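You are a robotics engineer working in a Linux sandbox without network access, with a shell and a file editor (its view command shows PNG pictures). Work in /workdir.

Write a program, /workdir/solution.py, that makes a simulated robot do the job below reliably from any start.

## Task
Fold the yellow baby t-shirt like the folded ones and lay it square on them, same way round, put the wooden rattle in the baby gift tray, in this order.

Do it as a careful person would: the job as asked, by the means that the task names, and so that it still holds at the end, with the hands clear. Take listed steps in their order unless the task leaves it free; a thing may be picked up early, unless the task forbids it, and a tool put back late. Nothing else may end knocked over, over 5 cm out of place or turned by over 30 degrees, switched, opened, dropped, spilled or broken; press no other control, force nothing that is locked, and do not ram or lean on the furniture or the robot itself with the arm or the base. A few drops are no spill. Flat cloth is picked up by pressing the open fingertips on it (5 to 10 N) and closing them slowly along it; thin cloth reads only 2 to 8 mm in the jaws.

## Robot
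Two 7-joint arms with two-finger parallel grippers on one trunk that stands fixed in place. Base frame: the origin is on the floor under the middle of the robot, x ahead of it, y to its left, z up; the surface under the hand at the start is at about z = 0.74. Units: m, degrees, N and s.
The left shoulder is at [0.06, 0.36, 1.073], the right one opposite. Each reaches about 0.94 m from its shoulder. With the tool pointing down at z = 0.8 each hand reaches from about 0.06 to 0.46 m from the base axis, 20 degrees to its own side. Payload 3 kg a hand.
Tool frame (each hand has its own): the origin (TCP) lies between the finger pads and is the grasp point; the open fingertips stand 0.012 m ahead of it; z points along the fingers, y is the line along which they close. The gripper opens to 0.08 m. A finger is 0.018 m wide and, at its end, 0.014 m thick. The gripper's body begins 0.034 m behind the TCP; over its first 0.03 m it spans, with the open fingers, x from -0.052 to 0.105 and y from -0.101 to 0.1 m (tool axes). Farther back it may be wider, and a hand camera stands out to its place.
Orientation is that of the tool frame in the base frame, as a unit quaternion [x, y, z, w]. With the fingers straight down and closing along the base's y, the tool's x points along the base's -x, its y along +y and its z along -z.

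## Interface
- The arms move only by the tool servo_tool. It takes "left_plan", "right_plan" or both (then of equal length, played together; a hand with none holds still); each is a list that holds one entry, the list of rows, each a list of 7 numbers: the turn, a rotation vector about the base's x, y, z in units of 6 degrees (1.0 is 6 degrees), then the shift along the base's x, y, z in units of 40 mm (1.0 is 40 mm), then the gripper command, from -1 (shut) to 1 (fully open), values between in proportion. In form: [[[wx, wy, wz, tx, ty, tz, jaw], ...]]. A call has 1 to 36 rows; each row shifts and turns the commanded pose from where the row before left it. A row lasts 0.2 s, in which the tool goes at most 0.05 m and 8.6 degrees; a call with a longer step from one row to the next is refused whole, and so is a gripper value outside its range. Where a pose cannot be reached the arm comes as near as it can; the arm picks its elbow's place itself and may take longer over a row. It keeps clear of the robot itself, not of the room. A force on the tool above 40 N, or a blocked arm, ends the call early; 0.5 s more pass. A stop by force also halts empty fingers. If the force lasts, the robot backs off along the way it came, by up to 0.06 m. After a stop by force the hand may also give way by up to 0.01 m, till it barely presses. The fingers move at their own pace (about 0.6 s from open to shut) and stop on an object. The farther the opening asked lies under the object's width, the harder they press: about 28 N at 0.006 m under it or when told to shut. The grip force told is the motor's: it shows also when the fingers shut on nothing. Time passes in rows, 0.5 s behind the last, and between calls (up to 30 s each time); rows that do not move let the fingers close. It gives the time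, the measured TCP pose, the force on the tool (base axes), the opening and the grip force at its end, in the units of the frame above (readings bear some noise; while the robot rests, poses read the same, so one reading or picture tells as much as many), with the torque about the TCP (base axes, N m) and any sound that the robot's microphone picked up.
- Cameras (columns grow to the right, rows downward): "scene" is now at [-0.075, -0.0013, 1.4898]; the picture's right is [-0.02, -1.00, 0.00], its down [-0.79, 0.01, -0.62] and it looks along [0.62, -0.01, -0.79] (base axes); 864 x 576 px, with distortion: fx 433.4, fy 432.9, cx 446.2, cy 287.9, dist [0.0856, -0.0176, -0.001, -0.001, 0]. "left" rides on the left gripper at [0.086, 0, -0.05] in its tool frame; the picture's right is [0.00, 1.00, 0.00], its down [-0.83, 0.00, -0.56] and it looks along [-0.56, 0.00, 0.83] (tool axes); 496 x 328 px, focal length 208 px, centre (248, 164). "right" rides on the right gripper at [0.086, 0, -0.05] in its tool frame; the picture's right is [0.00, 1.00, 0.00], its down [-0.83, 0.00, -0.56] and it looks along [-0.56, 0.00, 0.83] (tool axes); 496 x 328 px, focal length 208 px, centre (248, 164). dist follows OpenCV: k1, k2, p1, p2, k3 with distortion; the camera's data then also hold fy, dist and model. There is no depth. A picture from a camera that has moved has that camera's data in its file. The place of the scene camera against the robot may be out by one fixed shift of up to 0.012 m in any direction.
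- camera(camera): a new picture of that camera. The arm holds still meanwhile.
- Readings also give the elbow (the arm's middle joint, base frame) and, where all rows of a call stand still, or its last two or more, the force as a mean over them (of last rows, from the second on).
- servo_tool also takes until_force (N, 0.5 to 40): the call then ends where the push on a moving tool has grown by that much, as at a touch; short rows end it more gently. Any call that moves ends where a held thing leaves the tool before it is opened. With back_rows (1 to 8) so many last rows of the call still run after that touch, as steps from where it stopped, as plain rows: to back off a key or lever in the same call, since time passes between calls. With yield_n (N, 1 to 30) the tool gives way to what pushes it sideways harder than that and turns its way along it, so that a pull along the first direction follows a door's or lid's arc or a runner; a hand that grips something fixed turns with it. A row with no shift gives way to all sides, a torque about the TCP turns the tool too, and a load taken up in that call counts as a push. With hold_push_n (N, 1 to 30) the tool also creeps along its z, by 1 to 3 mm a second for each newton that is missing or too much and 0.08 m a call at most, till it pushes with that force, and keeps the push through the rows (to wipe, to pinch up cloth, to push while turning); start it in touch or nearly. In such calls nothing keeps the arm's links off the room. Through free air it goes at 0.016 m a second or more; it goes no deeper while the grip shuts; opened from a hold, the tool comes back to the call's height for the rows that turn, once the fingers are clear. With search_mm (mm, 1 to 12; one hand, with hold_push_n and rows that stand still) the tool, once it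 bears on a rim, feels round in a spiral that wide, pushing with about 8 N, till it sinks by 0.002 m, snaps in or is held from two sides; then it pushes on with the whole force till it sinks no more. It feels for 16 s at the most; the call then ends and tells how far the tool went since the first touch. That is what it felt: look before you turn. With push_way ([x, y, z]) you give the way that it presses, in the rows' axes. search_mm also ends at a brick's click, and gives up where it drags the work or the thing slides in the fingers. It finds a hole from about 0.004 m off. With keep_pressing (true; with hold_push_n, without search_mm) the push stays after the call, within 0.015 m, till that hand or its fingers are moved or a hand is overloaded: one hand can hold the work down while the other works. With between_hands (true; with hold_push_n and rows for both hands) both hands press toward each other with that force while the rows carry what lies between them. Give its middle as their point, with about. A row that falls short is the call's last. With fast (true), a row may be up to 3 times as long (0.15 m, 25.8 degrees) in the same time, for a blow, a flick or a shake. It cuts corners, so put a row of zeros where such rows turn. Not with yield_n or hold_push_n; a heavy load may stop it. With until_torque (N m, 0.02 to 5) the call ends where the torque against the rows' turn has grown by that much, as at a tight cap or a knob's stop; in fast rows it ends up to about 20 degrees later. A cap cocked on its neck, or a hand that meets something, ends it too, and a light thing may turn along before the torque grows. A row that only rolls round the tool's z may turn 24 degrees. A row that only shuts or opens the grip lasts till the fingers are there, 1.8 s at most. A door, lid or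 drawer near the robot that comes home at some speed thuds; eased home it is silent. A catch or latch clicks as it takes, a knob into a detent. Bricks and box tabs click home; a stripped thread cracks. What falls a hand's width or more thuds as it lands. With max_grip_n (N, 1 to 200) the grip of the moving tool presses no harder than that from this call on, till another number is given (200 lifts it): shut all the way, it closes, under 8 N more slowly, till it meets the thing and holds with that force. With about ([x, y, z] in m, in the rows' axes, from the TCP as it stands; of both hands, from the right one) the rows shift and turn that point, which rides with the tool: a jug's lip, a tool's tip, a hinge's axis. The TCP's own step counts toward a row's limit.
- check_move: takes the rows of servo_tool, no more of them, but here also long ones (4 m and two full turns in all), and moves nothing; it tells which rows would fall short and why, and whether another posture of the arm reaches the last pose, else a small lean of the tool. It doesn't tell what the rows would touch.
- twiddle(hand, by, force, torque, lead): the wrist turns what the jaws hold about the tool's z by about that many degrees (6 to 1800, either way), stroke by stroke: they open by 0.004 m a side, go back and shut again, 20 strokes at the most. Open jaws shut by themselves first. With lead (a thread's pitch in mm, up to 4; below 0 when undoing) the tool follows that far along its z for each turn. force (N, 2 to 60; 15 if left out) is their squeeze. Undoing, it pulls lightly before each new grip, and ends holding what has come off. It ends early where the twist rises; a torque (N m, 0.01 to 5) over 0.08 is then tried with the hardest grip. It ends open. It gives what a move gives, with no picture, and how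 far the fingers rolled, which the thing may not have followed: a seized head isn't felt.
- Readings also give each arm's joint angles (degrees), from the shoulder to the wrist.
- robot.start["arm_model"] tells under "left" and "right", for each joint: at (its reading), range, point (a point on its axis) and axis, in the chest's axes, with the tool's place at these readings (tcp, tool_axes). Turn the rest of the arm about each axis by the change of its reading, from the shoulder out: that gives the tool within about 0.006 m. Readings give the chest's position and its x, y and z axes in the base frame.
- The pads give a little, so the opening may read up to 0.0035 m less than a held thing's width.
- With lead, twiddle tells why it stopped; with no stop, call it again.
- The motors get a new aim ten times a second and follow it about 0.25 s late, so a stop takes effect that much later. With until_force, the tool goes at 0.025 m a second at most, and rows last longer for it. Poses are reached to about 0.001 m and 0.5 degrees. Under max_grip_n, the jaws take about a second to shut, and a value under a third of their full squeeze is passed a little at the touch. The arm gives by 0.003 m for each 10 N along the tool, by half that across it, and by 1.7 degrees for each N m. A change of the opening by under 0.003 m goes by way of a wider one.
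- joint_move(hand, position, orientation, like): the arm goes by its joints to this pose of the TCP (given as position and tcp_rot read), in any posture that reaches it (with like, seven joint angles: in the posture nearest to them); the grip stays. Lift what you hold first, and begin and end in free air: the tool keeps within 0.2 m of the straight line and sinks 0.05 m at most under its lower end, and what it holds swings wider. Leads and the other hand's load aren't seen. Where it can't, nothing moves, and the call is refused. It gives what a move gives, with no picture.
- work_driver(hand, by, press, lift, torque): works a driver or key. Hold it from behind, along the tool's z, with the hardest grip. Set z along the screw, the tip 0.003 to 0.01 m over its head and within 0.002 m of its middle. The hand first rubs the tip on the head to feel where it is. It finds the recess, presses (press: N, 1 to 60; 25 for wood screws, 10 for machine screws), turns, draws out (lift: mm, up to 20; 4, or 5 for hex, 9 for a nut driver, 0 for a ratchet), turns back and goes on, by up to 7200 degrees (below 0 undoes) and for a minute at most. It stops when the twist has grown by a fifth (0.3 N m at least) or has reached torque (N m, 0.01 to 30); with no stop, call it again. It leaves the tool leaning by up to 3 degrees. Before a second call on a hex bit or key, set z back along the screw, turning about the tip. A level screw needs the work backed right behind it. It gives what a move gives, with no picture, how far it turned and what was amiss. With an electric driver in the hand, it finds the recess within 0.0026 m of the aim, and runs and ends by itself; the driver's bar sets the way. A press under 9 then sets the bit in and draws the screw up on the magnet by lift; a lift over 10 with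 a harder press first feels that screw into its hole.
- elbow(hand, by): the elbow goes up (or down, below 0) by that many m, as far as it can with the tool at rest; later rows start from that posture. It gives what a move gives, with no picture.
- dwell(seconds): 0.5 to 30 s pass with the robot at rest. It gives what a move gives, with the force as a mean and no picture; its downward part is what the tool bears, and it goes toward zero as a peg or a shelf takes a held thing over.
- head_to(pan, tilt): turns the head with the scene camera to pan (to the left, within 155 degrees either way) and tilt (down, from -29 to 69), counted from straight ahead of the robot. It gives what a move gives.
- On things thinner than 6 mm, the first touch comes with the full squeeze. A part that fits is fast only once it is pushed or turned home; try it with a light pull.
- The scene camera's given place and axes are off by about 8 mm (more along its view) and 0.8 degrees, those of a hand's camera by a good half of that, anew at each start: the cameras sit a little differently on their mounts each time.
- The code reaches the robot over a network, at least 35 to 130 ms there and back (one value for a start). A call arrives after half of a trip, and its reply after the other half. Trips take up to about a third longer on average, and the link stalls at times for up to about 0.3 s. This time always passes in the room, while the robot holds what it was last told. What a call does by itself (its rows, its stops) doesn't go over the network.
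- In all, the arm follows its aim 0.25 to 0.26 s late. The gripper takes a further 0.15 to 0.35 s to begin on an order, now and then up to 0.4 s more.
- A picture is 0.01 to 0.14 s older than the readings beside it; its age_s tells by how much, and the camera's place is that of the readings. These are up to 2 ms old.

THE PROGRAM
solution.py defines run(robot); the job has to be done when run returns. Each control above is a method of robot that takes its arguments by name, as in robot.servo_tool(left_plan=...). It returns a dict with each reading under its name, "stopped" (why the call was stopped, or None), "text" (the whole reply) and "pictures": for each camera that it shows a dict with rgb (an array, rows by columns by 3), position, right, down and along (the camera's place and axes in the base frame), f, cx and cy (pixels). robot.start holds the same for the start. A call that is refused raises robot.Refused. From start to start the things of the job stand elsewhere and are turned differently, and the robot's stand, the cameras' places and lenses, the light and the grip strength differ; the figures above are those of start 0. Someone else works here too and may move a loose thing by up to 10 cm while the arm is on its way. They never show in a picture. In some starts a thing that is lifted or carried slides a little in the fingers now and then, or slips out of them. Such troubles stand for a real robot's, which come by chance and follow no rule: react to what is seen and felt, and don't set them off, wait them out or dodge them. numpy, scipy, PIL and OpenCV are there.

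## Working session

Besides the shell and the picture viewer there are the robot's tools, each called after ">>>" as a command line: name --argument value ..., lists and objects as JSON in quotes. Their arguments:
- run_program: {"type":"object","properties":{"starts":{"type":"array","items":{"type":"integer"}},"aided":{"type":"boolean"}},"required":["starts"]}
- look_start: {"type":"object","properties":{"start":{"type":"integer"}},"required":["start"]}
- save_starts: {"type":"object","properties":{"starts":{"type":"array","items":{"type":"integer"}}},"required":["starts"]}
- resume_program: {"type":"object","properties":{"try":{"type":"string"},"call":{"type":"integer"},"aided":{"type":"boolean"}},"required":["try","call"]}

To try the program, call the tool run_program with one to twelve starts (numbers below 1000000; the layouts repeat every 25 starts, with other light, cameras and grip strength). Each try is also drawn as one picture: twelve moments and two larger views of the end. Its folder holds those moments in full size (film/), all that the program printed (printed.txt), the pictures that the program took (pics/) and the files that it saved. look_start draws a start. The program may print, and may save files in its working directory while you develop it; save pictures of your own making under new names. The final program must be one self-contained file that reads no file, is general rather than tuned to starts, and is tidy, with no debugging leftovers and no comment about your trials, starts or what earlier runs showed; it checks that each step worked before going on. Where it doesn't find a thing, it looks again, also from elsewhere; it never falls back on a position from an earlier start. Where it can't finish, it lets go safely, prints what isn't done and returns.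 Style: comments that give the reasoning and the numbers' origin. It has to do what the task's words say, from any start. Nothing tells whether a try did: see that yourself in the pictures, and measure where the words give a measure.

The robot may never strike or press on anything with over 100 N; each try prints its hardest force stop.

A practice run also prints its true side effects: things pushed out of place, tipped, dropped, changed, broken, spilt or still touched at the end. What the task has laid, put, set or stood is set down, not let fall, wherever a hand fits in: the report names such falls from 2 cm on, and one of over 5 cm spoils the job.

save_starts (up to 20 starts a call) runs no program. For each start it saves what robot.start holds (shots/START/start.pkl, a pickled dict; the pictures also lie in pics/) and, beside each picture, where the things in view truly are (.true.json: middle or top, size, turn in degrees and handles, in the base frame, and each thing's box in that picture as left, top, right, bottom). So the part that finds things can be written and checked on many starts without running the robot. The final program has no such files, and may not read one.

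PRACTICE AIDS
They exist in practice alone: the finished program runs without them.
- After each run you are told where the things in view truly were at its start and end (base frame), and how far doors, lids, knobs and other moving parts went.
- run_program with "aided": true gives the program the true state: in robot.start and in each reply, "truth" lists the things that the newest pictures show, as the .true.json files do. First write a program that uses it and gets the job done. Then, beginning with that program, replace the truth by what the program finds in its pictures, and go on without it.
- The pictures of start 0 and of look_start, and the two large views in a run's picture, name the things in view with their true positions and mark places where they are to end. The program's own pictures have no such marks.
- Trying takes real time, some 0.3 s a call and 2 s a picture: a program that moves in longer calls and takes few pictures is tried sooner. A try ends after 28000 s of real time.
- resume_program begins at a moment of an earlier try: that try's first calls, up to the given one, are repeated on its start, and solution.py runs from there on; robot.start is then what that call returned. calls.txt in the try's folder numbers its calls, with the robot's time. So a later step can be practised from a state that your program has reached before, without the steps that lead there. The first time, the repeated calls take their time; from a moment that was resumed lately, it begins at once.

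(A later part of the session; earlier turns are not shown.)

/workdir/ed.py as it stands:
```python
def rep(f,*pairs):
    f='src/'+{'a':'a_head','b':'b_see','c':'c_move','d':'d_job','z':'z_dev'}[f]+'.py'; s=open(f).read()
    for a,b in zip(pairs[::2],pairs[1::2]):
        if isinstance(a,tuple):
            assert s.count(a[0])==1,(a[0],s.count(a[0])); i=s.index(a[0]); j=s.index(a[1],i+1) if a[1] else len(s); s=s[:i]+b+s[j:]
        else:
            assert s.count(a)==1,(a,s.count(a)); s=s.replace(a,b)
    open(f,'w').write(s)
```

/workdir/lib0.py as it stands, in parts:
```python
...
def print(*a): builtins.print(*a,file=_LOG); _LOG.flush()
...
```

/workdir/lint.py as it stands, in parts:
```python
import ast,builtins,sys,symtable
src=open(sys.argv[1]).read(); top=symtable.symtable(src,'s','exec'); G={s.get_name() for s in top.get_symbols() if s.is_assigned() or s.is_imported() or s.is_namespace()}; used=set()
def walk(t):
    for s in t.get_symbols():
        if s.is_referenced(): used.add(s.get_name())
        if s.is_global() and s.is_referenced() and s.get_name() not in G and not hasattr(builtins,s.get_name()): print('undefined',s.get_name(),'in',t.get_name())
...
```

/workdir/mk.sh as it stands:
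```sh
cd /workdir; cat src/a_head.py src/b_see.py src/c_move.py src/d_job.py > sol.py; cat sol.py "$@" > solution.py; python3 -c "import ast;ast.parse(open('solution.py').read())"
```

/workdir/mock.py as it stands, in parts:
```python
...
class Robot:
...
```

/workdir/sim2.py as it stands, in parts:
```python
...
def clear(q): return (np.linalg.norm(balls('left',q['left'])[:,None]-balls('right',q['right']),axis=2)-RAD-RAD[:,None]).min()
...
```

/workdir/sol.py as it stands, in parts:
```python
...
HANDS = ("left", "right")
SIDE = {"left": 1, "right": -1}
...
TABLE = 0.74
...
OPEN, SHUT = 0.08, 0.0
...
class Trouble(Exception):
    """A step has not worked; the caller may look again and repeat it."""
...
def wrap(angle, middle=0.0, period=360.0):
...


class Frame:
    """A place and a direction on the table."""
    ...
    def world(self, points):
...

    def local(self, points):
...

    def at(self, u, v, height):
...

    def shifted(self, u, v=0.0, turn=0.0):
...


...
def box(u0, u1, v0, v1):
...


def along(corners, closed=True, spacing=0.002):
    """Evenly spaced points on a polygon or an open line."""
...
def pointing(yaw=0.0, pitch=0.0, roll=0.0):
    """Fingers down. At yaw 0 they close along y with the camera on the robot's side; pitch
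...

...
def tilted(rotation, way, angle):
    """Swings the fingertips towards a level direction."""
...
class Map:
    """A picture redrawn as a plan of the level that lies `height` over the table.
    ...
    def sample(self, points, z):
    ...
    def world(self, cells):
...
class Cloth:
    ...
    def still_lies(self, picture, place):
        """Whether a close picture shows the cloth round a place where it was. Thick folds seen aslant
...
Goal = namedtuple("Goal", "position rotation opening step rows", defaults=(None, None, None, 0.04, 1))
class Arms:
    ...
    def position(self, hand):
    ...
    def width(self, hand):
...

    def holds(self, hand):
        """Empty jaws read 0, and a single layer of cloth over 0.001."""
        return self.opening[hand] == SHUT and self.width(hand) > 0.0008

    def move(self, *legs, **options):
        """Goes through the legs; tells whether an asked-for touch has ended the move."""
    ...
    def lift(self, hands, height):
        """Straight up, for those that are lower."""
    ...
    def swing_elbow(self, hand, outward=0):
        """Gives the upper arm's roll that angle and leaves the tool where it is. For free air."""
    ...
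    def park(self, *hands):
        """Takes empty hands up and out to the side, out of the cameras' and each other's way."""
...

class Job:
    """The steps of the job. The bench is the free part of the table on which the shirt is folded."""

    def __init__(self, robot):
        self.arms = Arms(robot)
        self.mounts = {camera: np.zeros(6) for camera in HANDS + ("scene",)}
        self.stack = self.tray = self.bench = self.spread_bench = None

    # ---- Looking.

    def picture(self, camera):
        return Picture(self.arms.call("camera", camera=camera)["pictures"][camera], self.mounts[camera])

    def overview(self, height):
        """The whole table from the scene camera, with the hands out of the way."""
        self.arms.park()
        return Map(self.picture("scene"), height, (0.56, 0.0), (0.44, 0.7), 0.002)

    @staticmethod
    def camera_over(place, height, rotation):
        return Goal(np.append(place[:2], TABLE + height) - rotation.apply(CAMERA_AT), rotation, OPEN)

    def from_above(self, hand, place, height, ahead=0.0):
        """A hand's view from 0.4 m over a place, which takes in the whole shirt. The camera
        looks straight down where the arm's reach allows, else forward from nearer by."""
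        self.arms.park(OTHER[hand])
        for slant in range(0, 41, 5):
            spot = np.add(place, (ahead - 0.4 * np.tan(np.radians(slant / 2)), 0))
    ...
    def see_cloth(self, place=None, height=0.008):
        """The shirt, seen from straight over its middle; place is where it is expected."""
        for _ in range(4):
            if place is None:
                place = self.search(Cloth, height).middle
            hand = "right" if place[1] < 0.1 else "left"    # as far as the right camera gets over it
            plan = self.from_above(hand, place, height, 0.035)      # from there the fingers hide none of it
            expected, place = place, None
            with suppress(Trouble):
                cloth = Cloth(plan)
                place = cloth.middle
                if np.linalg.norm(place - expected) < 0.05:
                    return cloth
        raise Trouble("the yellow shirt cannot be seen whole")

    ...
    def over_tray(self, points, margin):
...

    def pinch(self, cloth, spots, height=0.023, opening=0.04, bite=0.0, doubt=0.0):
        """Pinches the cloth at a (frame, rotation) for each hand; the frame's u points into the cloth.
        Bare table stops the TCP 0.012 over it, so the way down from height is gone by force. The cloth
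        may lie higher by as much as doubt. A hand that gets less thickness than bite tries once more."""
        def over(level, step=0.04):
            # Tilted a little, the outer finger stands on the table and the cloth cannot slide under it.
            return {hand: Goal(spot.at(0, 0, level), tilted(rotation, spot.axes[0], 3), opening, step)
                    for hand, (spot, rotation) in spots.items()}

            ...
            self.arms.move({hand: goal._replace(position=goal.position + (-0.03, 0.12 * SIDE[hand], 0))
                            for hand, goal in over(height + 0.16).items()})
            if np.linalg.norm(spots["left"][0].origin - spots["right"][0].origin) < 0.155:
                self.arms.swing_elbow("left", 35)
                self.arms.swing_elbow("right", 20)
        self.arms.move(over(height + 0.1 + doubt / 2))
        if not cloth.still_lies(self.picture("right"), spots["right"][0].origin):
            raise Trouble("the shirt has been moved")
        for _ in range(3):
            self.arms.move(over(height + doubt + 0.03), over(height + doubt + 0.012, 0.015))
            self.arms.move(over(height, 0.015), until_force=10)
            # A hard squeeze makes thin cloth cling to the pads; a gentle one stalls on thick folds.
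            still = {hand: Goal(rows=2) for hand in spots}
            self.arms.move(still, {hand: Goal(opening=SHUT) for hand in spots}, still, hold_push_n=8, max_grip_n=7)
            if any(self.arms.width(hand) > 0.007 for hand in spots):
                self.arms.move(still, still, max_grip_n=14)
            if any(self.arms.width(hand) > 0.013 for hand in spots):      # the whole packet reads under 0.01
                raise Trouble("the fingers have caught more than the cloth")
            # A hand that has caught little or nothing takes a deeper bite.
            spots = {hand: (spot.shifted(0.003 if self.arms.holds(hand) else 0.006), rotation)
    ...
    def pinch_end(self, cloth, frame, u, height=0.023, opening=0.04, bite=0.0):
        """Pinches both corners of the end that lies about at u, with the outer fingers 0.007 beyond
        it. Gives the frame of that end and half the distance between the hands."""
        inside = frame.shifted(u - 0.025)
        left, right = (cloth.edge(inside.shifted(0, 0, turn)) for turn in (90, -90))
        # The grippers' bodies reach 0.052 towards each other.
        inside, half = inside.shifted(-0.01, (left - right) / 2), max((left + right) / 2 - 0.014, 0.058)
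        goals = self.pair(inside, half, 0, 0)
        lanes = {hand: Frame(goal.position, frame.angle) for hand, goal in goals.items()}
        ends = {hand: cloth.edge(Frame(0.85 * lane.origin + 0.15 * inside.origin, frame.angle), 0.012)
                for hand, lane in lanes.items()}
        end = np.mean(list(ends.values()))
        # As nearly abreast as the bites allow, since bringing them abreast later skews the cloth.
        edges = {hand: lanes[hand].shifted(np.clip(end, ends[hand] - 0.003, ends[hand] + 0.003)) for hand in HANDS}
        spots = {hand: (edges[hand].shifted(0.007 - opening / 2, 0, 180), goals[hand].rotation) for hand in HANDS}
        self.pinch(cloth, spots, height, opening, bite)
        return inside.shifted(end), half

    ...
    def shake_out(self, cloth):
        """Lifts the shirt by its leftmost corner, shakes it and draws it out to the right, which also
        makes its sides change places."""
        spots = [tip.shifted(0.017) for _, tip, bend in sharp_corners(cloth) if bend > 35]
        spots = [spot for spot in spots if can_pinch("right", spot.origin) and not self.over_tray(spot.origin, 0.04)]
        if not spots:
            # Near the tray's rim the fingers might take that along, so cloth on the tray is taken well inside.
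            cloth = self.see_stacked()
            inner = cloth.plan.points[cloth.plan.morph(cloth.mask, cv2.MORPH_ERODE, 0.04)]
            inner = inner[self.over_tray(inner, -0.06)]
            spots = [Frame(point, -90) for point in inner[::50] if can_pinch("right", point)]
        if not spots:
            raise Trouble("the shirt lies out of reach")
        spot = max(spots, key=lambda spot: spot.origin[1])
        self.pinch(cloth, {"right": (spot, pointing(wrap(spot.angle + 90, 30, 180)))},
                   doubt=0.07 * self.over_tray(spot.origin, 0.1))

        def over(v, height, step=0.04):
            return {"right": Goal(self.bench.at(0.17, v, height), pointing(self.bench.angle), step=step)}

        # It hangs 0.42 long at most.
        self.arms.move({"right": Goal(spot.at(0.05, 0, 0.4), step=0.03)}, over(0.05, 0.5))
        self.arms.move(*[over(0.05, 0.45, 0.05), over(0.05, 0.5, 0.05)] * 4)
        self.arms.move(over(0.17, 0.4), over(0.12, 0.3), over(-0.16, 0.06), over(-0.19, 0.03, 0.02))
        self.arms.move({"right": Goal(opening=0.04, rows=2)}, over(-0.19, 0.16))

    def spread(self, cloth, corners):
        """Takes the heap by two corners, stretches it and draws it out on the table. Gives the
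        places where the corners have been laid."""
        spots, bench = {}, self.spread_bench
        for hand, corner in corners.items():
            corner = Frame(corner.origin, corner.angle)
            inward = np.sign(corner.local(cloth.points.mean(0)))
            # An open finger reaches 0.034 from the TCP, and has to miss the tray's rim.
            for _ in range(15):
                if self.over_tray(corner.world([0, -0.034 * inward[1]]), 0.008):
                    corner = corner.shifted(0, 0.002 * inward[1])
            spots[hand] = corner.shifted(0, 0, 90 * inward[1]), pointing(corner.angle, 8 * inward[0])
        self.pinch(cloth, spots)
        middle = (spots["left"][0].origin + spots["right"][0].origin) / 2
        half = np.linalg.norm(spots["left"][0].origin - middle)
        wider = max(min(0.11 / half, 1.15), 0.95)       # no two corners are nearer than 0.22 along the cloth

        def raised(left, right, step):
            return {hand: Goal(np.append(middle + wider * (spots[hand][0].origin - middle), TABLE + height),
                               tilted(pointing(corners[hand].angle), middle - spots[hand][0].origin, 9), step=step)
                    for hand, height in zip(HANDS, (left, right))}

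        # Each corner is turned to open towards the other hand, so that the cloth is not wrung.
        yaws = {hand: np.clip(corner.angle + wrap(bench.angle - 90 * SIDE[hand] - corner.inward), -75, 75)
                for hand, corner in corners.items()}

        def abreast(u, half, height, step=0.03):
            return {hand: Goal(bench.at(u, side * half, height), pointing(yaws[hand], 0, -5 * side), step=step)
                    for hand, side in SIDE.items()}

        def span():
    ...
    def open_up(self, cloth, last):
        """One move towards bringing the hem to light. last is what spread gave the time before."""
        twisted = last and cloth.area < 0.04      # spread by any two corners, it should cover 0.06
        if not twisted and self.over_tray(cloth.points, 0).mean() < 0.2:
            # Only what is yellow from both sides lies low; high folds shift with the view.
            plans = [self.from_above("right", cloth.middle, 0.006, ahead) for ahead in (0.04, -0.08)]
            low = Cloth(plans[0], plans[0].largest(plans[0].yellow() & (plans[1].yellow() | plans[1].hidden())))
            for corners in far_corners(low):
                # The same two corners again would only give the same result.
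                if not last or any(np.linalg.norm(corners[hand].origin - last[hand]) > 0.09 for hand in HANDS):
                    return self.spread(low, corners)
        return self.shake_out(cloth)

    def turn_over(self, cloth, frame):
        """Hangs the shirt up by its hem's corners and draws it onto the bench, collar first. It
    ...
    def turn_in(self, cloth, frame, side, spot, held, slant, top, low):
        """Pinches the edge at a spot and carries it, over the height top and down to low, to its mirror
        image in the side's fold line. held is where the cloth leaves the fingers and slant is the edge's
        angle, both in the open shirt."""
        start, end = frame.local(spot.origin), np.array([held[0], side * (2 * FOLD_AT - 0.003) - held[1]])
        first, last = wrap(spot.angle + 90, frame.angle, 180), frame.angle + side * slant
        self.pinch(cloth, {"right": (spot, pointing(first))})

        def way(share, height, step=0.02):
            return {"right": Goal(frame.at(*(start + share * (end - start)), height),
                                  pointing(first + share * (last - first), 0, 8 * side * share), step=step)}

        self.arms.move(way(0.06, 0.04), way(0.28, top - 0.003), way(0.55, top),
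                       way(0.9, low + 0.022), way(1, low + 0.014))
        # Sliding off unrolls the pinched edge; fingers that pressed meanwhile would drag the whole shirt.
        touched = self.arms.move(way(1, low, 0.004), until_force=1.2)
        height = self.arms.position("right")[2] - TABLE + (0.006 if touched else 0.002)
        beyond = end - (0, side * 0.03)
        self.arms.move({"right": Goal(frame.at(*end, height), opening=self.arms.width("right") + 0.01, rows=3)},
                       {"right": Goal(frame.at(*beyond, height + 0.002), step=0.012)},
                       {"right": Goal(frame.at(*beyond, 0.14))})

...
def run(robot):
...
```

>>> resume_program --try "050_start405" --call 34 --aided true

```text
start 405: the program ran to its end; ended at 40 s after 2 calls; force stops 0; side effects: bg tray is still touched; bg tee is still touched; picture: runs/051_start405/film.png
truly, at the start (base frame, m): yellow baby t-shirt middle [0.516, -0.098, 0.762], its own corners (two of the hem, then the upper outer ends) [[0.433, -0.159, 0.742], [0.488, -0.156, 0.76], [0.585, -0.201, 0.743], [0.505, 0.001, 0.755]], the middle of its top edge [0.591, -0.152, 0.749], 26% lying open; wooden rattle middle [0.8, 0.051, 0.76], turned 61.0 degrees; tray top [0.47, 0.104, 0.745], turned -70.0 degrees; folded baby t-shirt middle [0.522, 0.121, 0.775], turned -69.0 degrees; short lavender rose middle [0.524, 0.362, 0.754], turned 0.0 degrees; folded baby t-shirt middle [0.522, 0.127, 0.755], turned -70.0 degrees; long lavender rose middle [0.646, 0.318, 0.754], turned 180.0 degrees; baby gift tray middle [0.47, 0.104, 0.751], turned -70.0 degrees; short lavender rose middle [0.524, 0.452, 0.754], turned 0.0 degrees; long lavender rose middle [0.646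, 0.407, 0.754], turned 180.0 degrees; short lavender rose middle [0.524, 0.512, 0.754], turned 0.0 degrees; handle peg middle [0.515, -0.581, 0.771], turned -90.0 degrees; short lavender rose middle [0.524, 0.572, 0.754], turned 0.0 degrees; peg block middle [0.515, -0.605, 0.757], turned -90.0 degrees; handle peg middle [0.515, -0.629, 0.771], turned -90.0 degrees
truly, at the end (base frame, m): yellow baby t-shirt middle [0.516, -0.098, 0.761], its own corners (two of the hem, then the upper outer ends) [[0.433, -0.159, 0.742], [0.489, -0.157, 0.761], [0.584, -0.203, 0.74], [0.493, -0.014, 0.756]], the middle of its top edge [0.592, -0.151, 0.745], 27% lying open; wooden rattle middle [0.8, 0.051, 0.76], turned 61.0 degrees; tray top [0.462, 0.09, 0.745], turned -72.0 degrees; baby gift tray middle [0.462, 0.09, 0.751], turned -72.0 degrees; folded baby t-shirt middle [0.516, 0.106, 0.775], turned -71.0 degrees; folded baby t-shirt middle [0.516, 0.112, 0.755], turned -72.0 degrees; long lavender rose middle [0.646, 0.318, 0.754], turned 180.0 degrees; long divider middle [0.7, -0.569, 0.768], turned 0.0 degrees; handle peg middle [0.515, -0.581, 0.771], turned -90.0 degrees; short lavender rose middle [0.524, 0.362, 0.754], turned 0.0 degrees; short divider middle [0.625, -0.605, 0.768], turned 0.0 degrees; peg block middle [0.515, -0.605, 0.757], turned -90.0 degrees; divider stand middle [0.7, -0.605, 0.749], turned 0.0 degrees; long lavender rose middle [0.646, 0.407, 0.754], turned 180.0 degrees
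time: 39.7
left_position: [0.4807, -0.0298, 0.7759]
left_tcp_rot: [0.373, 0.925, -0.049, 0.056]
left_wrist_force: [0.0, -0.1, 7.2]
left_mean force: [-0.18, 1.03, 7.39]
left_ft_torque: [0.1, -0.07, -0.01]
left_grip_width: 0.0003
left_grasp_force: 0.0
left_joint angles: [33.7, 32.9, 7.9, 125.7, -4.1, 13.9, -0.1]
left_elbow: [0.2535, 0.2168, 1.2936]
right_position: [0.5856, -0.1851, 0.7554]
right_tcp_rot: [0.089, 0.993, 0.033, -0.064]
right_wrist_force: [-1.9, -0.4, 8.3]
right_mean force: [-0.33, -0.29, 2.9]
right_ft_torque: [-0.1, -0.01, -0.02]
right_grip_width: 0.0
right_grasp_force: 9.1
right_joint angles: [11.9, 35.4, 5.4, 119.9, 6.1, 30.4, 21.3]
right_elbow: [0.3042, -0.3, 1.2836]
left joints allow a turn about the tool's z of: [250.0, -160.0]
right joints allow a turn about the tool's z of: [130.0, -270.0]
chest position: [-0.0003, -0.0, 1.073]
chest axes: [[1.0, 0.0, 0.0003], [0.0, 1.0, 0.0], [-0.0003, 0.0, 1.0]]
head pan, tilt: [-3.1, 52.0]
{'name': 'tray', 'top': [0.462, 0.09, 0.745], 'size': [0.205, 0.33], 'yaw': -72.0}
{'name': 'baby gift tray', 'centre': [0.462, 0.09, 0.751], 'size': [0.215, 0.34, 0.022], 'yaw': -72.0, 'tilt': 0, 'foot_top_z': [0.74, 0.762]}
```

```bash
cd /workdir && bash mk.sh && cat mock.py && python3 -c "
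from sol import *
R=Rotation.from_quat([0.373, 0.925, -0.049, 0.056]);p=np.array([0.4807, -0.0298, 0.7759])
T=Frame((0.47,0.104),20)
print(R.as_matrix().round(2))
for sy in (-1,1):
  for sx in (-1,1):
    q=p+R.apply([sx*0.009,sy*0.034,0.012]);print(q.round(4),T.local(q).round(4))
print(T.local(p))
"
```

```text
# replay a recorded run's pictures into two versions and compare the commands
import sys,importlib,pickle,cv2,numpy as np,glob
from scipy.spatial.transform import Rotation as R
start=pickle.load(open(glob.glob('shots/*/start.pkl')[0],'rb'))
class Robot:
    class Refused(Exception): pass
    def __init__(s,d):
        s.start=start; s.r={k:v for k,v in start.items() if k!='pictures'}; s.log=[]
        s.p=pickle.load(open(d+'/pics.pkl','rb'))['pics']; s.last={}; s.tag=''
    def camera(s,camera):
        if not s.p: raise StopIteration
        if s.p[0]['cam']==camera or camera!='scene':
            k=[p['cam'] for p in s.p].index(camera); p=s.p[k]; s.p=s.p[k+1:]; s.tag=p['tag']
            s.last[camera]=dict(p['data'],rgb=cv2.imdecode(p['data']['rgb'],1))
        s.log.append((camera,np.zeros(1))); return dict(pictures={camera:s.last[camera]})
    def head_to(s,**k): return dict(s.r)
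    def joint_move(s,**k): s.log.append(('jm',np.array(k['position']))); return dict(s.r)
    def servo_tool(s,**k):
        for h in ('left','right'):
            for row in k.get(h+'_plan',[[]])[0]:
                s.r[h+'_position']=np.add(s.r[h+'_position'],np.multiply(row[3:6],0.04))
                s.r[h+'_tcp_rot']=(R.from_rotvec(np.multiply(row[:3],6),degrees=True)*R.from_quat(s.r[h+'_tcp_rot'])).as_quat()
                s.r[h+'_grip_width']=max((row[6]+1)*0.04,0.017 if 'rattle' in s.tag else 0.005)
                assert np.linalg.norm(row[3:6])*0.04<=0.0501 and np.linalg.norm(row[:3])*6<8.6 and abs(row[6])<=1
        s.log.append((str({a:b for a,b in k.items() if 'plan' not in a}),np.concatenate([np.ravel(b) for a,b in k.items() if 'plan' in a])))
        return dict(s.r,stopped=None)
for d in sys.argv[3:]:
    L=[]
    for m in sys.argv[1:3]:
        r=Robot(d)
        try: importlib.import_module(m).run(r)
        except (StopIteration,ValueError) as e: print('  out of pictures',m,repr(e))
        L.append(r.log)
    print(d,len(L[0]),len(L[1]),max(np.abs(a[1]-b[1]).max() if a[0]==b[0] and a[1].shape==b[1].shape else 99 for a,b in zip(*L)))
[[-0.72  0.7   0.07]
 [ 0.68  0.72 -0.13]
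 [-0.14 -0.05 -0.99]]
[ 0.4643 -0.0619  0.767 ] [-0.0621 -0.154 ]
[ 0.4514 -0.0496  0.7644] [-0.07  -0.138]
[ 0.5116 -0.0132  0.7636] [-0.001  -0.1243]
[ 0.4987 -0.0009  0.7611] [-0.0089 -0.1083]
[-0.03570758 -0.12939049]
```

```bash
cd /workdir && cat > t26.py <<'EOF'
import re,glob,numpy as np
# heights and forces after the guarded descent, before closing
out={}
for f in sorted(glob.glob('runs/04[5-9]_*/log.txt')):
    L=[l for l in open(f) if l.startswith('   .')]
    for a,b in zip(L,L[1:]):
        tag=a.split()[4]
        if not tag.endswith('pinch'): continue
        A=re.findall(r'\| (\w) \[([^\]]*)\] F\[([^\]]*)\] w([\d.e-]+)',a); B=re.findall(r'\| (\w) \[([^\]]*)\] F\[([^\]]*)\] w([\d.e-]+)',b)
        if A and B and all(float(x[3])>0.03 for x in A) and all(float(x[3])<0.02 for x in B):
            for x,y in zip(A,B):
                out.setdefault(tag,[]).append((float(x[1].split()[2])-.74,float(x[2].split(',')[2]),float(y[1].split()[2])-.74,float(y[3]),f[5:17],a.split()[1],x[0]))
for t,v in out.items():
    print(t,len(v))
    for r in sorted(v,reverse=True)[:6]: print('   ',[round(x,4) if isinstance(x,float) else x for x in r])
    print('  after',[ (round(r[2],3),r[3],r[4]) for r in sorted(v,key=lambda r:-r[2])[:6]])
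EOF
python3 t26.py
```

```text
Traceback (most recent call last):
  File "/workdir/t26.py", line 7, in <module>
    tag=a.split()[4]
        ~~~~~~~~~^^^
IndexError: list index out of range
```

```bash
cd /workdir && sed -i 's/tag=a.split()\[4\]/tag=(a.split()+[""])[4]/' t26.py; python3 t26.py
```

```text
spread/pinch 148
    [0.026, 4.3, 0.016, 0.0033, '047_start30/', '32', 'l']
    [0.025, 4.4, 0.016, 0.0026, '049_start30/', '33', 'l']
    [0.024, 3.8, 0.016, 0.0025, '048_start305', '32', 'l']
    [0.024, 1.7, 0.015, 0.0037, '048_start27/', '32', 'l']
    [0.024, 1.0, 0.016, 0.0046, '047_start28/', '326', 'r']
    [0.024, 0.6, 0.016, 0.0084, '047_start28/', '262', 'r']
  after [(0.02, 0.0121, '047_start31/'), (0.02, 0.0058, '049_start27/'), (0.019, 0.0111, '047_start26/'), (0.019, 0.0114, '047_start26/'), (0.018, 0.0043, '047_start27/'), (0.018, 0.0046, '047_start31/')]
turn_over/pinch 112
    [0.024, 1.1, 0.015, 0.003, '047_start28/', '48', 'l']
    [0.024, 0.8, 0.014, 0.0025, '048_start310', '48', 'r']
    [0.024, 0.5, 0.018, 0.0119, '047_start31/', '93', 'r']
    [0.024, 0.5, 0.015, 0.0043, '048_start306', '48', 'l']
    [0.024, 0.4, 0.015, 0.007, '048_start309', '48', 'l']
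    [0.024, 0.4, 0.014, 0.0027, '048_start309', '48', 'r']
  after [(0.018, 0.0119, '047_start31/'), (0.017, 0.0061, '047_start36/'), (0.017, 0.0048, '047_start36/'), (0.016, 0.0039, '047_start26/'), (0.016, 0.0038, '047_start28/'), (0.016, 0.0072, '047_start29/')]
turn_in/pinch 92
    [0.025, 0.8, 0.017, 0.0033, '048_start304', '77', 'r']
    [0.024, 1.2, 0.015, 0.0038, '047_start29/', '139', 'r']
    [0.024, 1.1, 0.014, 0.0042, '049_start36/', '63', 'r']
    [0.024, 0.8, 0.014, 0.0049, '049_start29/', '80', 'r']
    [0.024, 0.4, 0.015, 0.0047, '048_start310', '74', 'r']
    [0.024, 0.2, 0.014, 0.0042, '048_start310', '84', 'r']
  after [(0.017, 0.0089, '047_start28/'), (0.017, 0.0033, '048_start304'), (0.017, 0.0045, '048_start306'), (0.017, 0.0046, '049_start26/'), (0.017, 0.0042, '049_start39/'), (0.016, 0.0087, '047_start32/')]
fold_up/pinch 76
    [0.024, 0.6, 0.018, 0.0058, '048_start301', '86', 'r']
    [0.024, 0.4, 0.016, 0.0079, '048_start304', '100', 'l']
    [0.024, 0.3, 0.017, 0.0065, '048_start306', '116', 'r']
    [0.024, 0.3, 0.017, 0.0052, '048_start312', '102', 'l']
    [0.024, 0.2, 0.016, 0.0088, '047_start29/', '152', 'l']
    [0.024, 0.1, 0.015, 0.0032, '048_start310', '97', 'r']
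  after [(0.019, 0.0071, '047_start34/'), (0.018, 0.0075, '047_start25/'), (0.018, 0.0053, '047_start25/'), (0.018, 0.0037, '047_start26/'), (0.018, 0.0028, '047_start26/'), (0.018, 0.0045, '047_start30/')]
carry/pinch 91
    [0.073, -0.4, 0.066, 0.0087, '049_start35/', '134', 'l']
    [0.072, 1.3, 0.066, 0.0104, '049_start36/', '133', 'l']
    [0.072, 0.1, 0.058, 0.0069, '049_start26/', '157', 'l']
    [0.072, -0.1, 0.064, 0.007, '049_start36/', '133', 'r']
    [0.072, -0.1, 0.06, 0.0, '049_start37/', '183', 'r']
    [0.072, -0.2, 0.037, 0.0, '049_start37/', '170', 'r']
  after [(0.066, 0.0087, '049_start35/'), (0.066, 0.0104, '049_start36/'), (0.065, 0.012, '049_start26/'), (0.064, 0.007, '049_start36/'), (0.064, 0.0088, '049_start37/'), (0.063, 0.0096, '049_start35/')]
shake_out/pinch 14
    [0.075, 3.6, 0.069, 0.005, '049_start27/', '139', 'r']
    [0.065, 3.3, 0.064, 0.0114, '049_start37/', '207', 'r']
    [0.064, 2.7, 0.063, 0.0074, '047_start28/', '243', 'r']
    [0.061, 4.9, 0.061, 0.0167, '049_start25/', '169', 'r']
    [0.024, 5.0, 0.022, 0.0081, '047_start31/', '56', 'r']
    [0.024, 0.4, 0.02, 0.0113, '047_start26/', '137', 'r']
  after [(0.069, 0.005, '049_start27/'), (0.064, 0.0114, '049_start37/'), (0.063, 0.0074, '047_start28/'), (0.061, 0.0167, '049_start25/'), (0.022, 0.0081, '047_start31/'), (0.021, 0.0044, '047_start36/')]
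```

```bash
cd /workdir && cat > p.py <<'EOF'
from ed import rep
rep('d',
'''        for _ in range(3):
            self.arms.move(over(height + doubt + 0.03), over(height + doubt + 0.012, 0.015))
            self.arms.move(over(height, 0.015), until_force=10)
''',
'''        for _ in range(4):
            self.arms.move(over(height + doubt + 0.03), over(height + doubt + 0.015, 0.016))
            self.arms.move(over(height, 0.016), until_force=10)
            hand = max(spots, key=self.arms.push)
            if self.arms.position(hand)[2] > TABLE + height + doubt + 0.005:
                # Stopped this high, a finger stands on the tray's rim; closing, it would drag the tray along.
                spots = spots | {hand: (spots[hand][0].shifted(0.008), spots[hand][1])}
                self.arms.lift(spots, height + doubt + 0.04)
                continue
''',
('''    def spread(self, cloth, corners):''', '''        self.pinch(cloth, spots)
        middle'''),
'''    def corner_spot(self, cloth, corner):
        """The frame and rotation for pinching a heap's corner, moved along its edge by up to half a
        cuff so that the open fingers miss the tray; None if they cannot."""
        frame = Frame(corner.origin, corner.angle)
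        inward = np.sign(frame.local(cloth.points.mean(0)))
        fingers = along(box(-0.034, 0.034, -0.009, 0.009))
        for shift in np.arange(0, 0.039, 0.002):
            spot = frame.shifted(0, shift * inward[1], 90 * inward[1])
            if not self.over_tray(spot.world(fingers), 0.005).any():
                return spot, pointing(corner.angle, 8 * inward[0])
        return None

    def spread(self, cloth, corners, spots):
        """Takes the heap by two corners, stretches it and draws it out on the table. Gives the
        places where the corners have been laid."""
        bench = self.spread_bench
''',
'''                # The same two corners again would only give the same result.
                if not last or any(np.linalg.norm(corners[hand].origin - last[hand]) > 0.09 for hand in HANDS):
                    return self.spread(low, corners)
''',
'''                # The same two corners again would only give the same result.
                fresh = not last or any(np.linalg.norm(corners[hand].origin - last[hand]) > 0.09 for hand in HANDS)
                spots = {hand: self.corner_spot(low, corner) for hand, corner in corners.items()}
                if fresh and all(spots.values()):
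                    return self.spread(low, corners, spots)
''')
rep('c','''    def holds(self, hand):''','''    def push(self, hand):
        return self.reading[hand + "_wrist_force"][2]

    def holds(self, hand):''')
EOF
python3 p.py; bash mk.sh; python3 lint.py sol.py; cat > t27.py <<'EOF'
import sys,glob,mock_lib,sol,numpy as np
_c=sol.Job.corner_spot
def cs(s,cloth,corner):
    r=_c(s,cloth,corner); print('  %s'%(None if r is None else round(1000*np.linalg.norm(r[0].origin-corner.origin))),end=''); return r
sol.Job.corner_spot=cs
def sp(*a): raise StopIteration
sol.Job.spread=sp
for d in sys.argv[1:]:
    print(d,end='')
    try: sol.run(mock_lib.Robot(d))
    except StopIteration: pass
    print()
EOF
sed '/^for d in sys.argv/,$d' mock.py > mock_lib.py; python3 t27.py runs/048_* runs/047_*
```

```text
unused set()
unused methods []
lines 1228 longest 120
runs/048_start25  0  0
runs/048_start27  0  0
runs/048_start301  0  0
runs/048_start303  0  0
runs/048_start304  0  0
runs/048_start305  None  0  0  0
runs/048_start306  0  0
runs/048_start308  0  0
runs/048_start309  0  0
runs/048_start310  0  0
runs/048_start312  0  0
runs/048_start314  0  0
runs/047_start25  0  0
runs/047_start26  0  0
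runs/047_start27  0  0
runs/047_start28  0  0
runs/047_start29  0  0
runs/047_start30  None  0  0  0
runs/047_start31  0  0
runs/047_start32  0  0
runs/047_start33  0  0
runs/047_start34  0  0
runs/047_start35  0  0
runs/047_start36  0  0
```

```bash
cd /workdir && cat > t27.py <<'EOF'
import sys,glob,mock_lib,sol,numpy as np,cv2
from sol import *
_c=sol.Job.corner_spot; S=[]; ims=[]
def cs(s,cloth,corner):
    r=_c(s,cloth,corner); print('  %s'%(None if r is None else round(1000*np.linalg.norm(r[0].origin-corner.origin))),end=''); S.append((corner,r)); return r
sol.Job.corner_spot=cs
def sp(s,cloth,*a):
    m=Map(cloth.plan.picture,0.006,cloth.middle,0.17,0.0005); im=m.sample(m.points,0.746)[0][...,::-1].astype(np.uint8).copy()
    def P(p): return np.int32((np.array(p)-m.corner)/m.cell)[...,::-1].copy()
    cv2.polylines(im,[P(cloth.outline)],1,(255,0,0))
    cv2.polylines(im,[P(s.tray.world(box(-.17,.17,-.1075,.1075)))],1,(0,0,255))
    for c,r in S:
        cv2.polylines(im,[P(Frame(c.origin,c.angle+90).world(box(-.034,.034,-.009,.009)))],1,(255,255,255))
        if r: cv2.polylines(im,[P(r[0].world(box(-.034,.034,-.009,.009)))],1,(0,255,0))
    ims.append(im[::-1,::-1]); S.clear()
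    raise StopIteration
sol.Job.spread=sp
for d in sys.argv[1:]:
    print(d,end='')
    try: sol.run(mock_lib.Robot(d))
    except StopIteration: pass
    print()
cv2.imwrite('v/c.jpg',np.hstack(ims[:3]))
EOF
python3 t27.py runs/048_start305 runs/047_start30
```

```text
runs/048_start305  None  0  0  0
runs/047_start30  None  0  0  0
```

View /workdir/v/c.jpg

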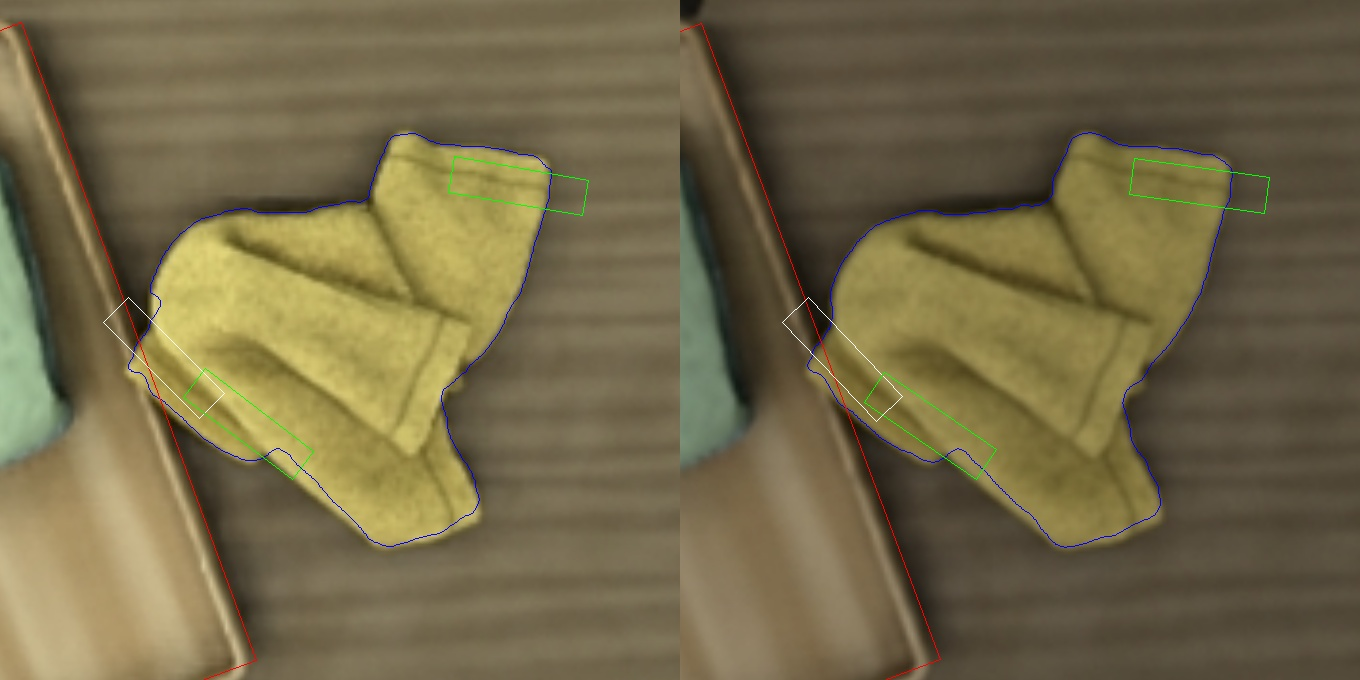

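```bash
cd /workdir && cat > p.py <<'EOF'
from ed import rep
rep('d',
'''class Job:
''','''# Where and how a hand pinches; the frame's u points into the cloth.
Spot = namedtuple("Spot", "frame rotation opening", defaults=(0.04,))


class Job:
''',
('''    def pinch(self, cloth, spots''','''    @staticmethod
    def pair'''),
'''    def pinch(self, cloth, spots, height=0.023, bite=0.0, doubt=0.0):
        """Pinches the cloth at a Spot for each hand. Bare table stops the TCP 0.012 over it, so the way
        down from height is gone by force. The cloth may lie higher by as much as doubt. A hand that gets
        less thickness than bite tries once more."""
        def over(level, step=0.04):
            # Tilted a little, the outer finger stands on the table and the cloth cannot slide under it.
            return {hand: Goal(frame.at(0, 0, level), tilted(rotation, frame.axes[0], 3), opening, step)
                    for hand, (frame, rotation, opening) in spots.items()}

        def deeper(hand, way):
            return spots[hand]._replace(frame=spots[hand].frame.shifted(way))

        if len(spots) == 1:
            self.arms.park("left")
        else:
            # The hands turn while they are still well apart. Each forearm bulges 0.135 inward at the
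            # wrist, so for work close together the elbows go out, which turns the bulges to the back.
            self.arms.move({hand: goal._replace(position=goal.position + (-0.03, 0.12 * SIDE[hand], 0))
                            for hand, goal in over(height + 0.16).items()})
            if np.linalg.norm(spots["left"].frame.origin - spots["right"].frame.origin) < 0.155:
                self.arms.swing_elbow("left", 35)
                self.arms.swing_elbow("right", 20)
        self.arms.move(over(height + 0.1 + doubt / 2))
        if not cloth.still_lies(self.picture("right"), spots["right"].frame.origin):
            raise Trouble("the shirt has been moved")
        for _ in range(4):
            self.arms.move(over(height + doubt + 0.03), over(height + doubt + 0.015, 0.016))
            self.arms.move(over(height, 0.016), until_force=10)
            first = max(spots, key=self.arms.push)
            if self.arms.position(first)[2] > TABLE + height + doubt + 0.005:
                # Stopped this high, a finger stands on the tray's rim; closing, it would drag the tray along.
                spots = spots | {first: deeper(first, 0.008)}
                self.arms.lift(spots, height + doubt + 0.04)
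                continue
            # A hard squeeze makes thin cloth cling to the pads; a gentle one stalls on thick folds.
            still = {hand: Goal(rows=2) for hand in spots}
            self.arms.move(still, {hand: Goal(opening=SHUT) for hand in spots}, still, hold_push_n=8, max_grip_n=7)
            if any(self.arms.width(hand) > 0.007 for hand in spots):
                self.arms.move(still, still, max_grip_n=14)
            if any(self.arms.width(hand) > 0.013 for hand in spots):      # the whole packet reads under 0.01
                raise Trouble("the fingers have caught more than the cloth")
            # A hand that has caught little or nothing takes a deeper bite.
            spots = {hand: deeper(hand, 0.003 if self.arms.holds(hand) else 0.006) for hand in spots
                     if not self.arms.holds(hand) or self.arms.width(hand) < bite}
            if not spots:
                return
            bite = 0.0
            with suppress(Trouble):     # what it barely holds may slide out before it opens
                self.arms.move({hand: Goal(self.arms.position(hand) + (0, 0, 0.008)) for hand in spots})
            self.arms.move({hand: Goal(opening=0.014, rows=3) for hand in spots})
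            self.arms.lift(spots, height + doubt + 0.04)
        raise Trouble("the fingers have not caught the cloth")

''',
'''        spots = {hand: (edges[hand].shifted(0.007 - opening / 2, 0, 180), goals[hand].rotation) for hand in HANDS}
        self.pinch(cloth, spots, height, opening, bite)
''',
'''        self.pinch(cloth, {hand: Spot(edges[hand].shifted(0.007 - opening / 2, 0, 180), goals[hand].rotation, opening)
                           for hand in HANDS}, height, bite)
''',
'''{"right": (spot, pointing(wrap(spot.angle + 90, 30, 180)))}''','''{"right": Spot(spot, pointing(wrap(spot.angle + 90, 30, 180)))}''',
'''{"right": (spot, pointing(first))}''','''{"right": Spot(spot, pointing(first))}''',
('''    def corner_spot''','''        # Each corner is turned to open'''),
'''    def corner_spot(self, cloth, corner):
        """The Spot for a heap's corner, or None. To miss the tray it moves along the edge, by up to
        half a cuff, and the jaws open less. A finger is 0.014 thick and 0.018 wide."""
        frame = Frame(corner.origin, corner.angle)
        inward = np.sign(frame.local(cloth.points.mean(0)))
        for shift, opening in np.linspace((0, 0.04), (0.04, 0.026), 21):
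            moved, reach = frame.shifted(0, shift * inward[1], 90 * inward[1]), opening / 2 + 0.014
            if not self.over_tray(moved.world(along(box(-reach, reach, -0.009, 0.009))), 0.004).any():
                return Spot(moved, pointing(corner.angle, 8 * inward[0]), opening)
        return None

    def spread(self, cloth, corners, spots):
        """Takes the heap by two corners, stretches it and draws it out on the table. Gives the
        places where the corners have been laid."""
        self.pinch(cloth, spots)
        bench, held = self.spread_bench, {hand: spot.frame.origin for hand, spot in spots.items()}
        middle = (held["left"] + held["right"]) / 2
        # No two corners are nearer than 0.22 along the cloth.
        wider = np.clip(0.11 / np.linalg.norm(held["left"] - middle), 0.95, 1.15)

        def raised(left, right, step):
            return {hand: Goal(np.append(middle + wider * (held[hand] - middle), TABLE + height),
                               tilted(pointing(corners[hand].angle), middle - held[hand], 9), step=step)
                    for hand, height in zip(HANDS, (left, right))}

''')
EOF
cp sol.py sol_pre.py; python3 p.py; bash mk.sh src/z_dev.py; python3 lint.py sol.py; sed -i 's/if r: cv2.polylines(im,\[P(r\[0\].world(box(-.034,.034/if r: cv2.polylines(im,[P(r[0].world(box(-r[2]\/2-.014,r[2]\/2+.014/' t27.py; python3 t27.py runs/048_start305 runs/047_start30; python3 mock.py sol_pre sol runs/048_start304
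```

```text
unused set()
unused methods []
lines 1233 longest 120
runs/048_start305  36  0
runs/047_start30  None  0  0  0
runs/048_start304 146 146 0.0
```

View /workdir/v/c.jpg

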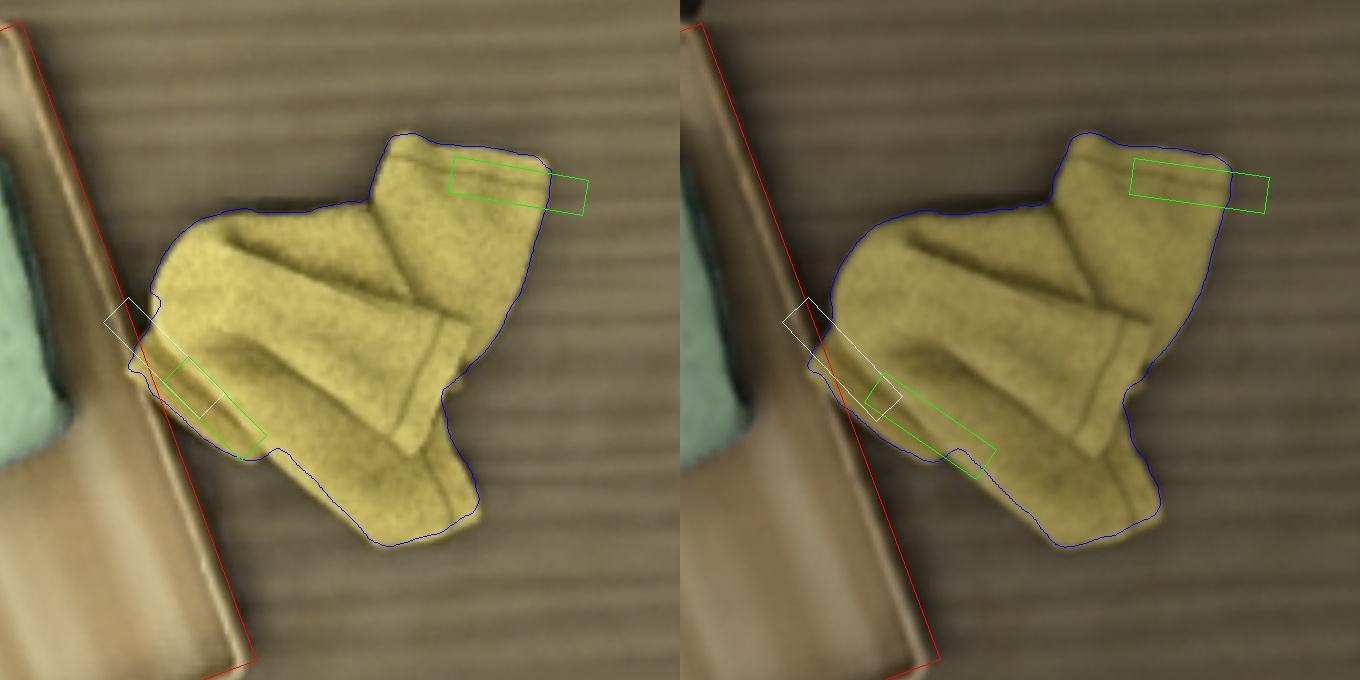

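```bash
cd /workdir && cat > p.py <<'EOF'
from ed import rep
rep('d','np.linspace((0, 0.04), (0.04, 0.026), 21)','np.linspace((0, 0.04), (0.05, 0.022), 26)','0.009))), 0.004).any()','0.009))), 0.003).any()',
'''it moves along the edge, by up to
        half a cuff, and the jaws''','''it moves along the edge, as far as
        a cuff goes, and the jaws''')
EOF
python3 p.py; bash mk.sh src/z_dev.py; python3 lint.py sol.py; python3 t27.py runs/048_start305 runs/047_start30 runs/049_start30
```

```text
unused set()
unused methods []
lines 1233 longest 120
runs/048_start305  34  0
runs/047_start30  38  0
runs/049_start30  34  0
```

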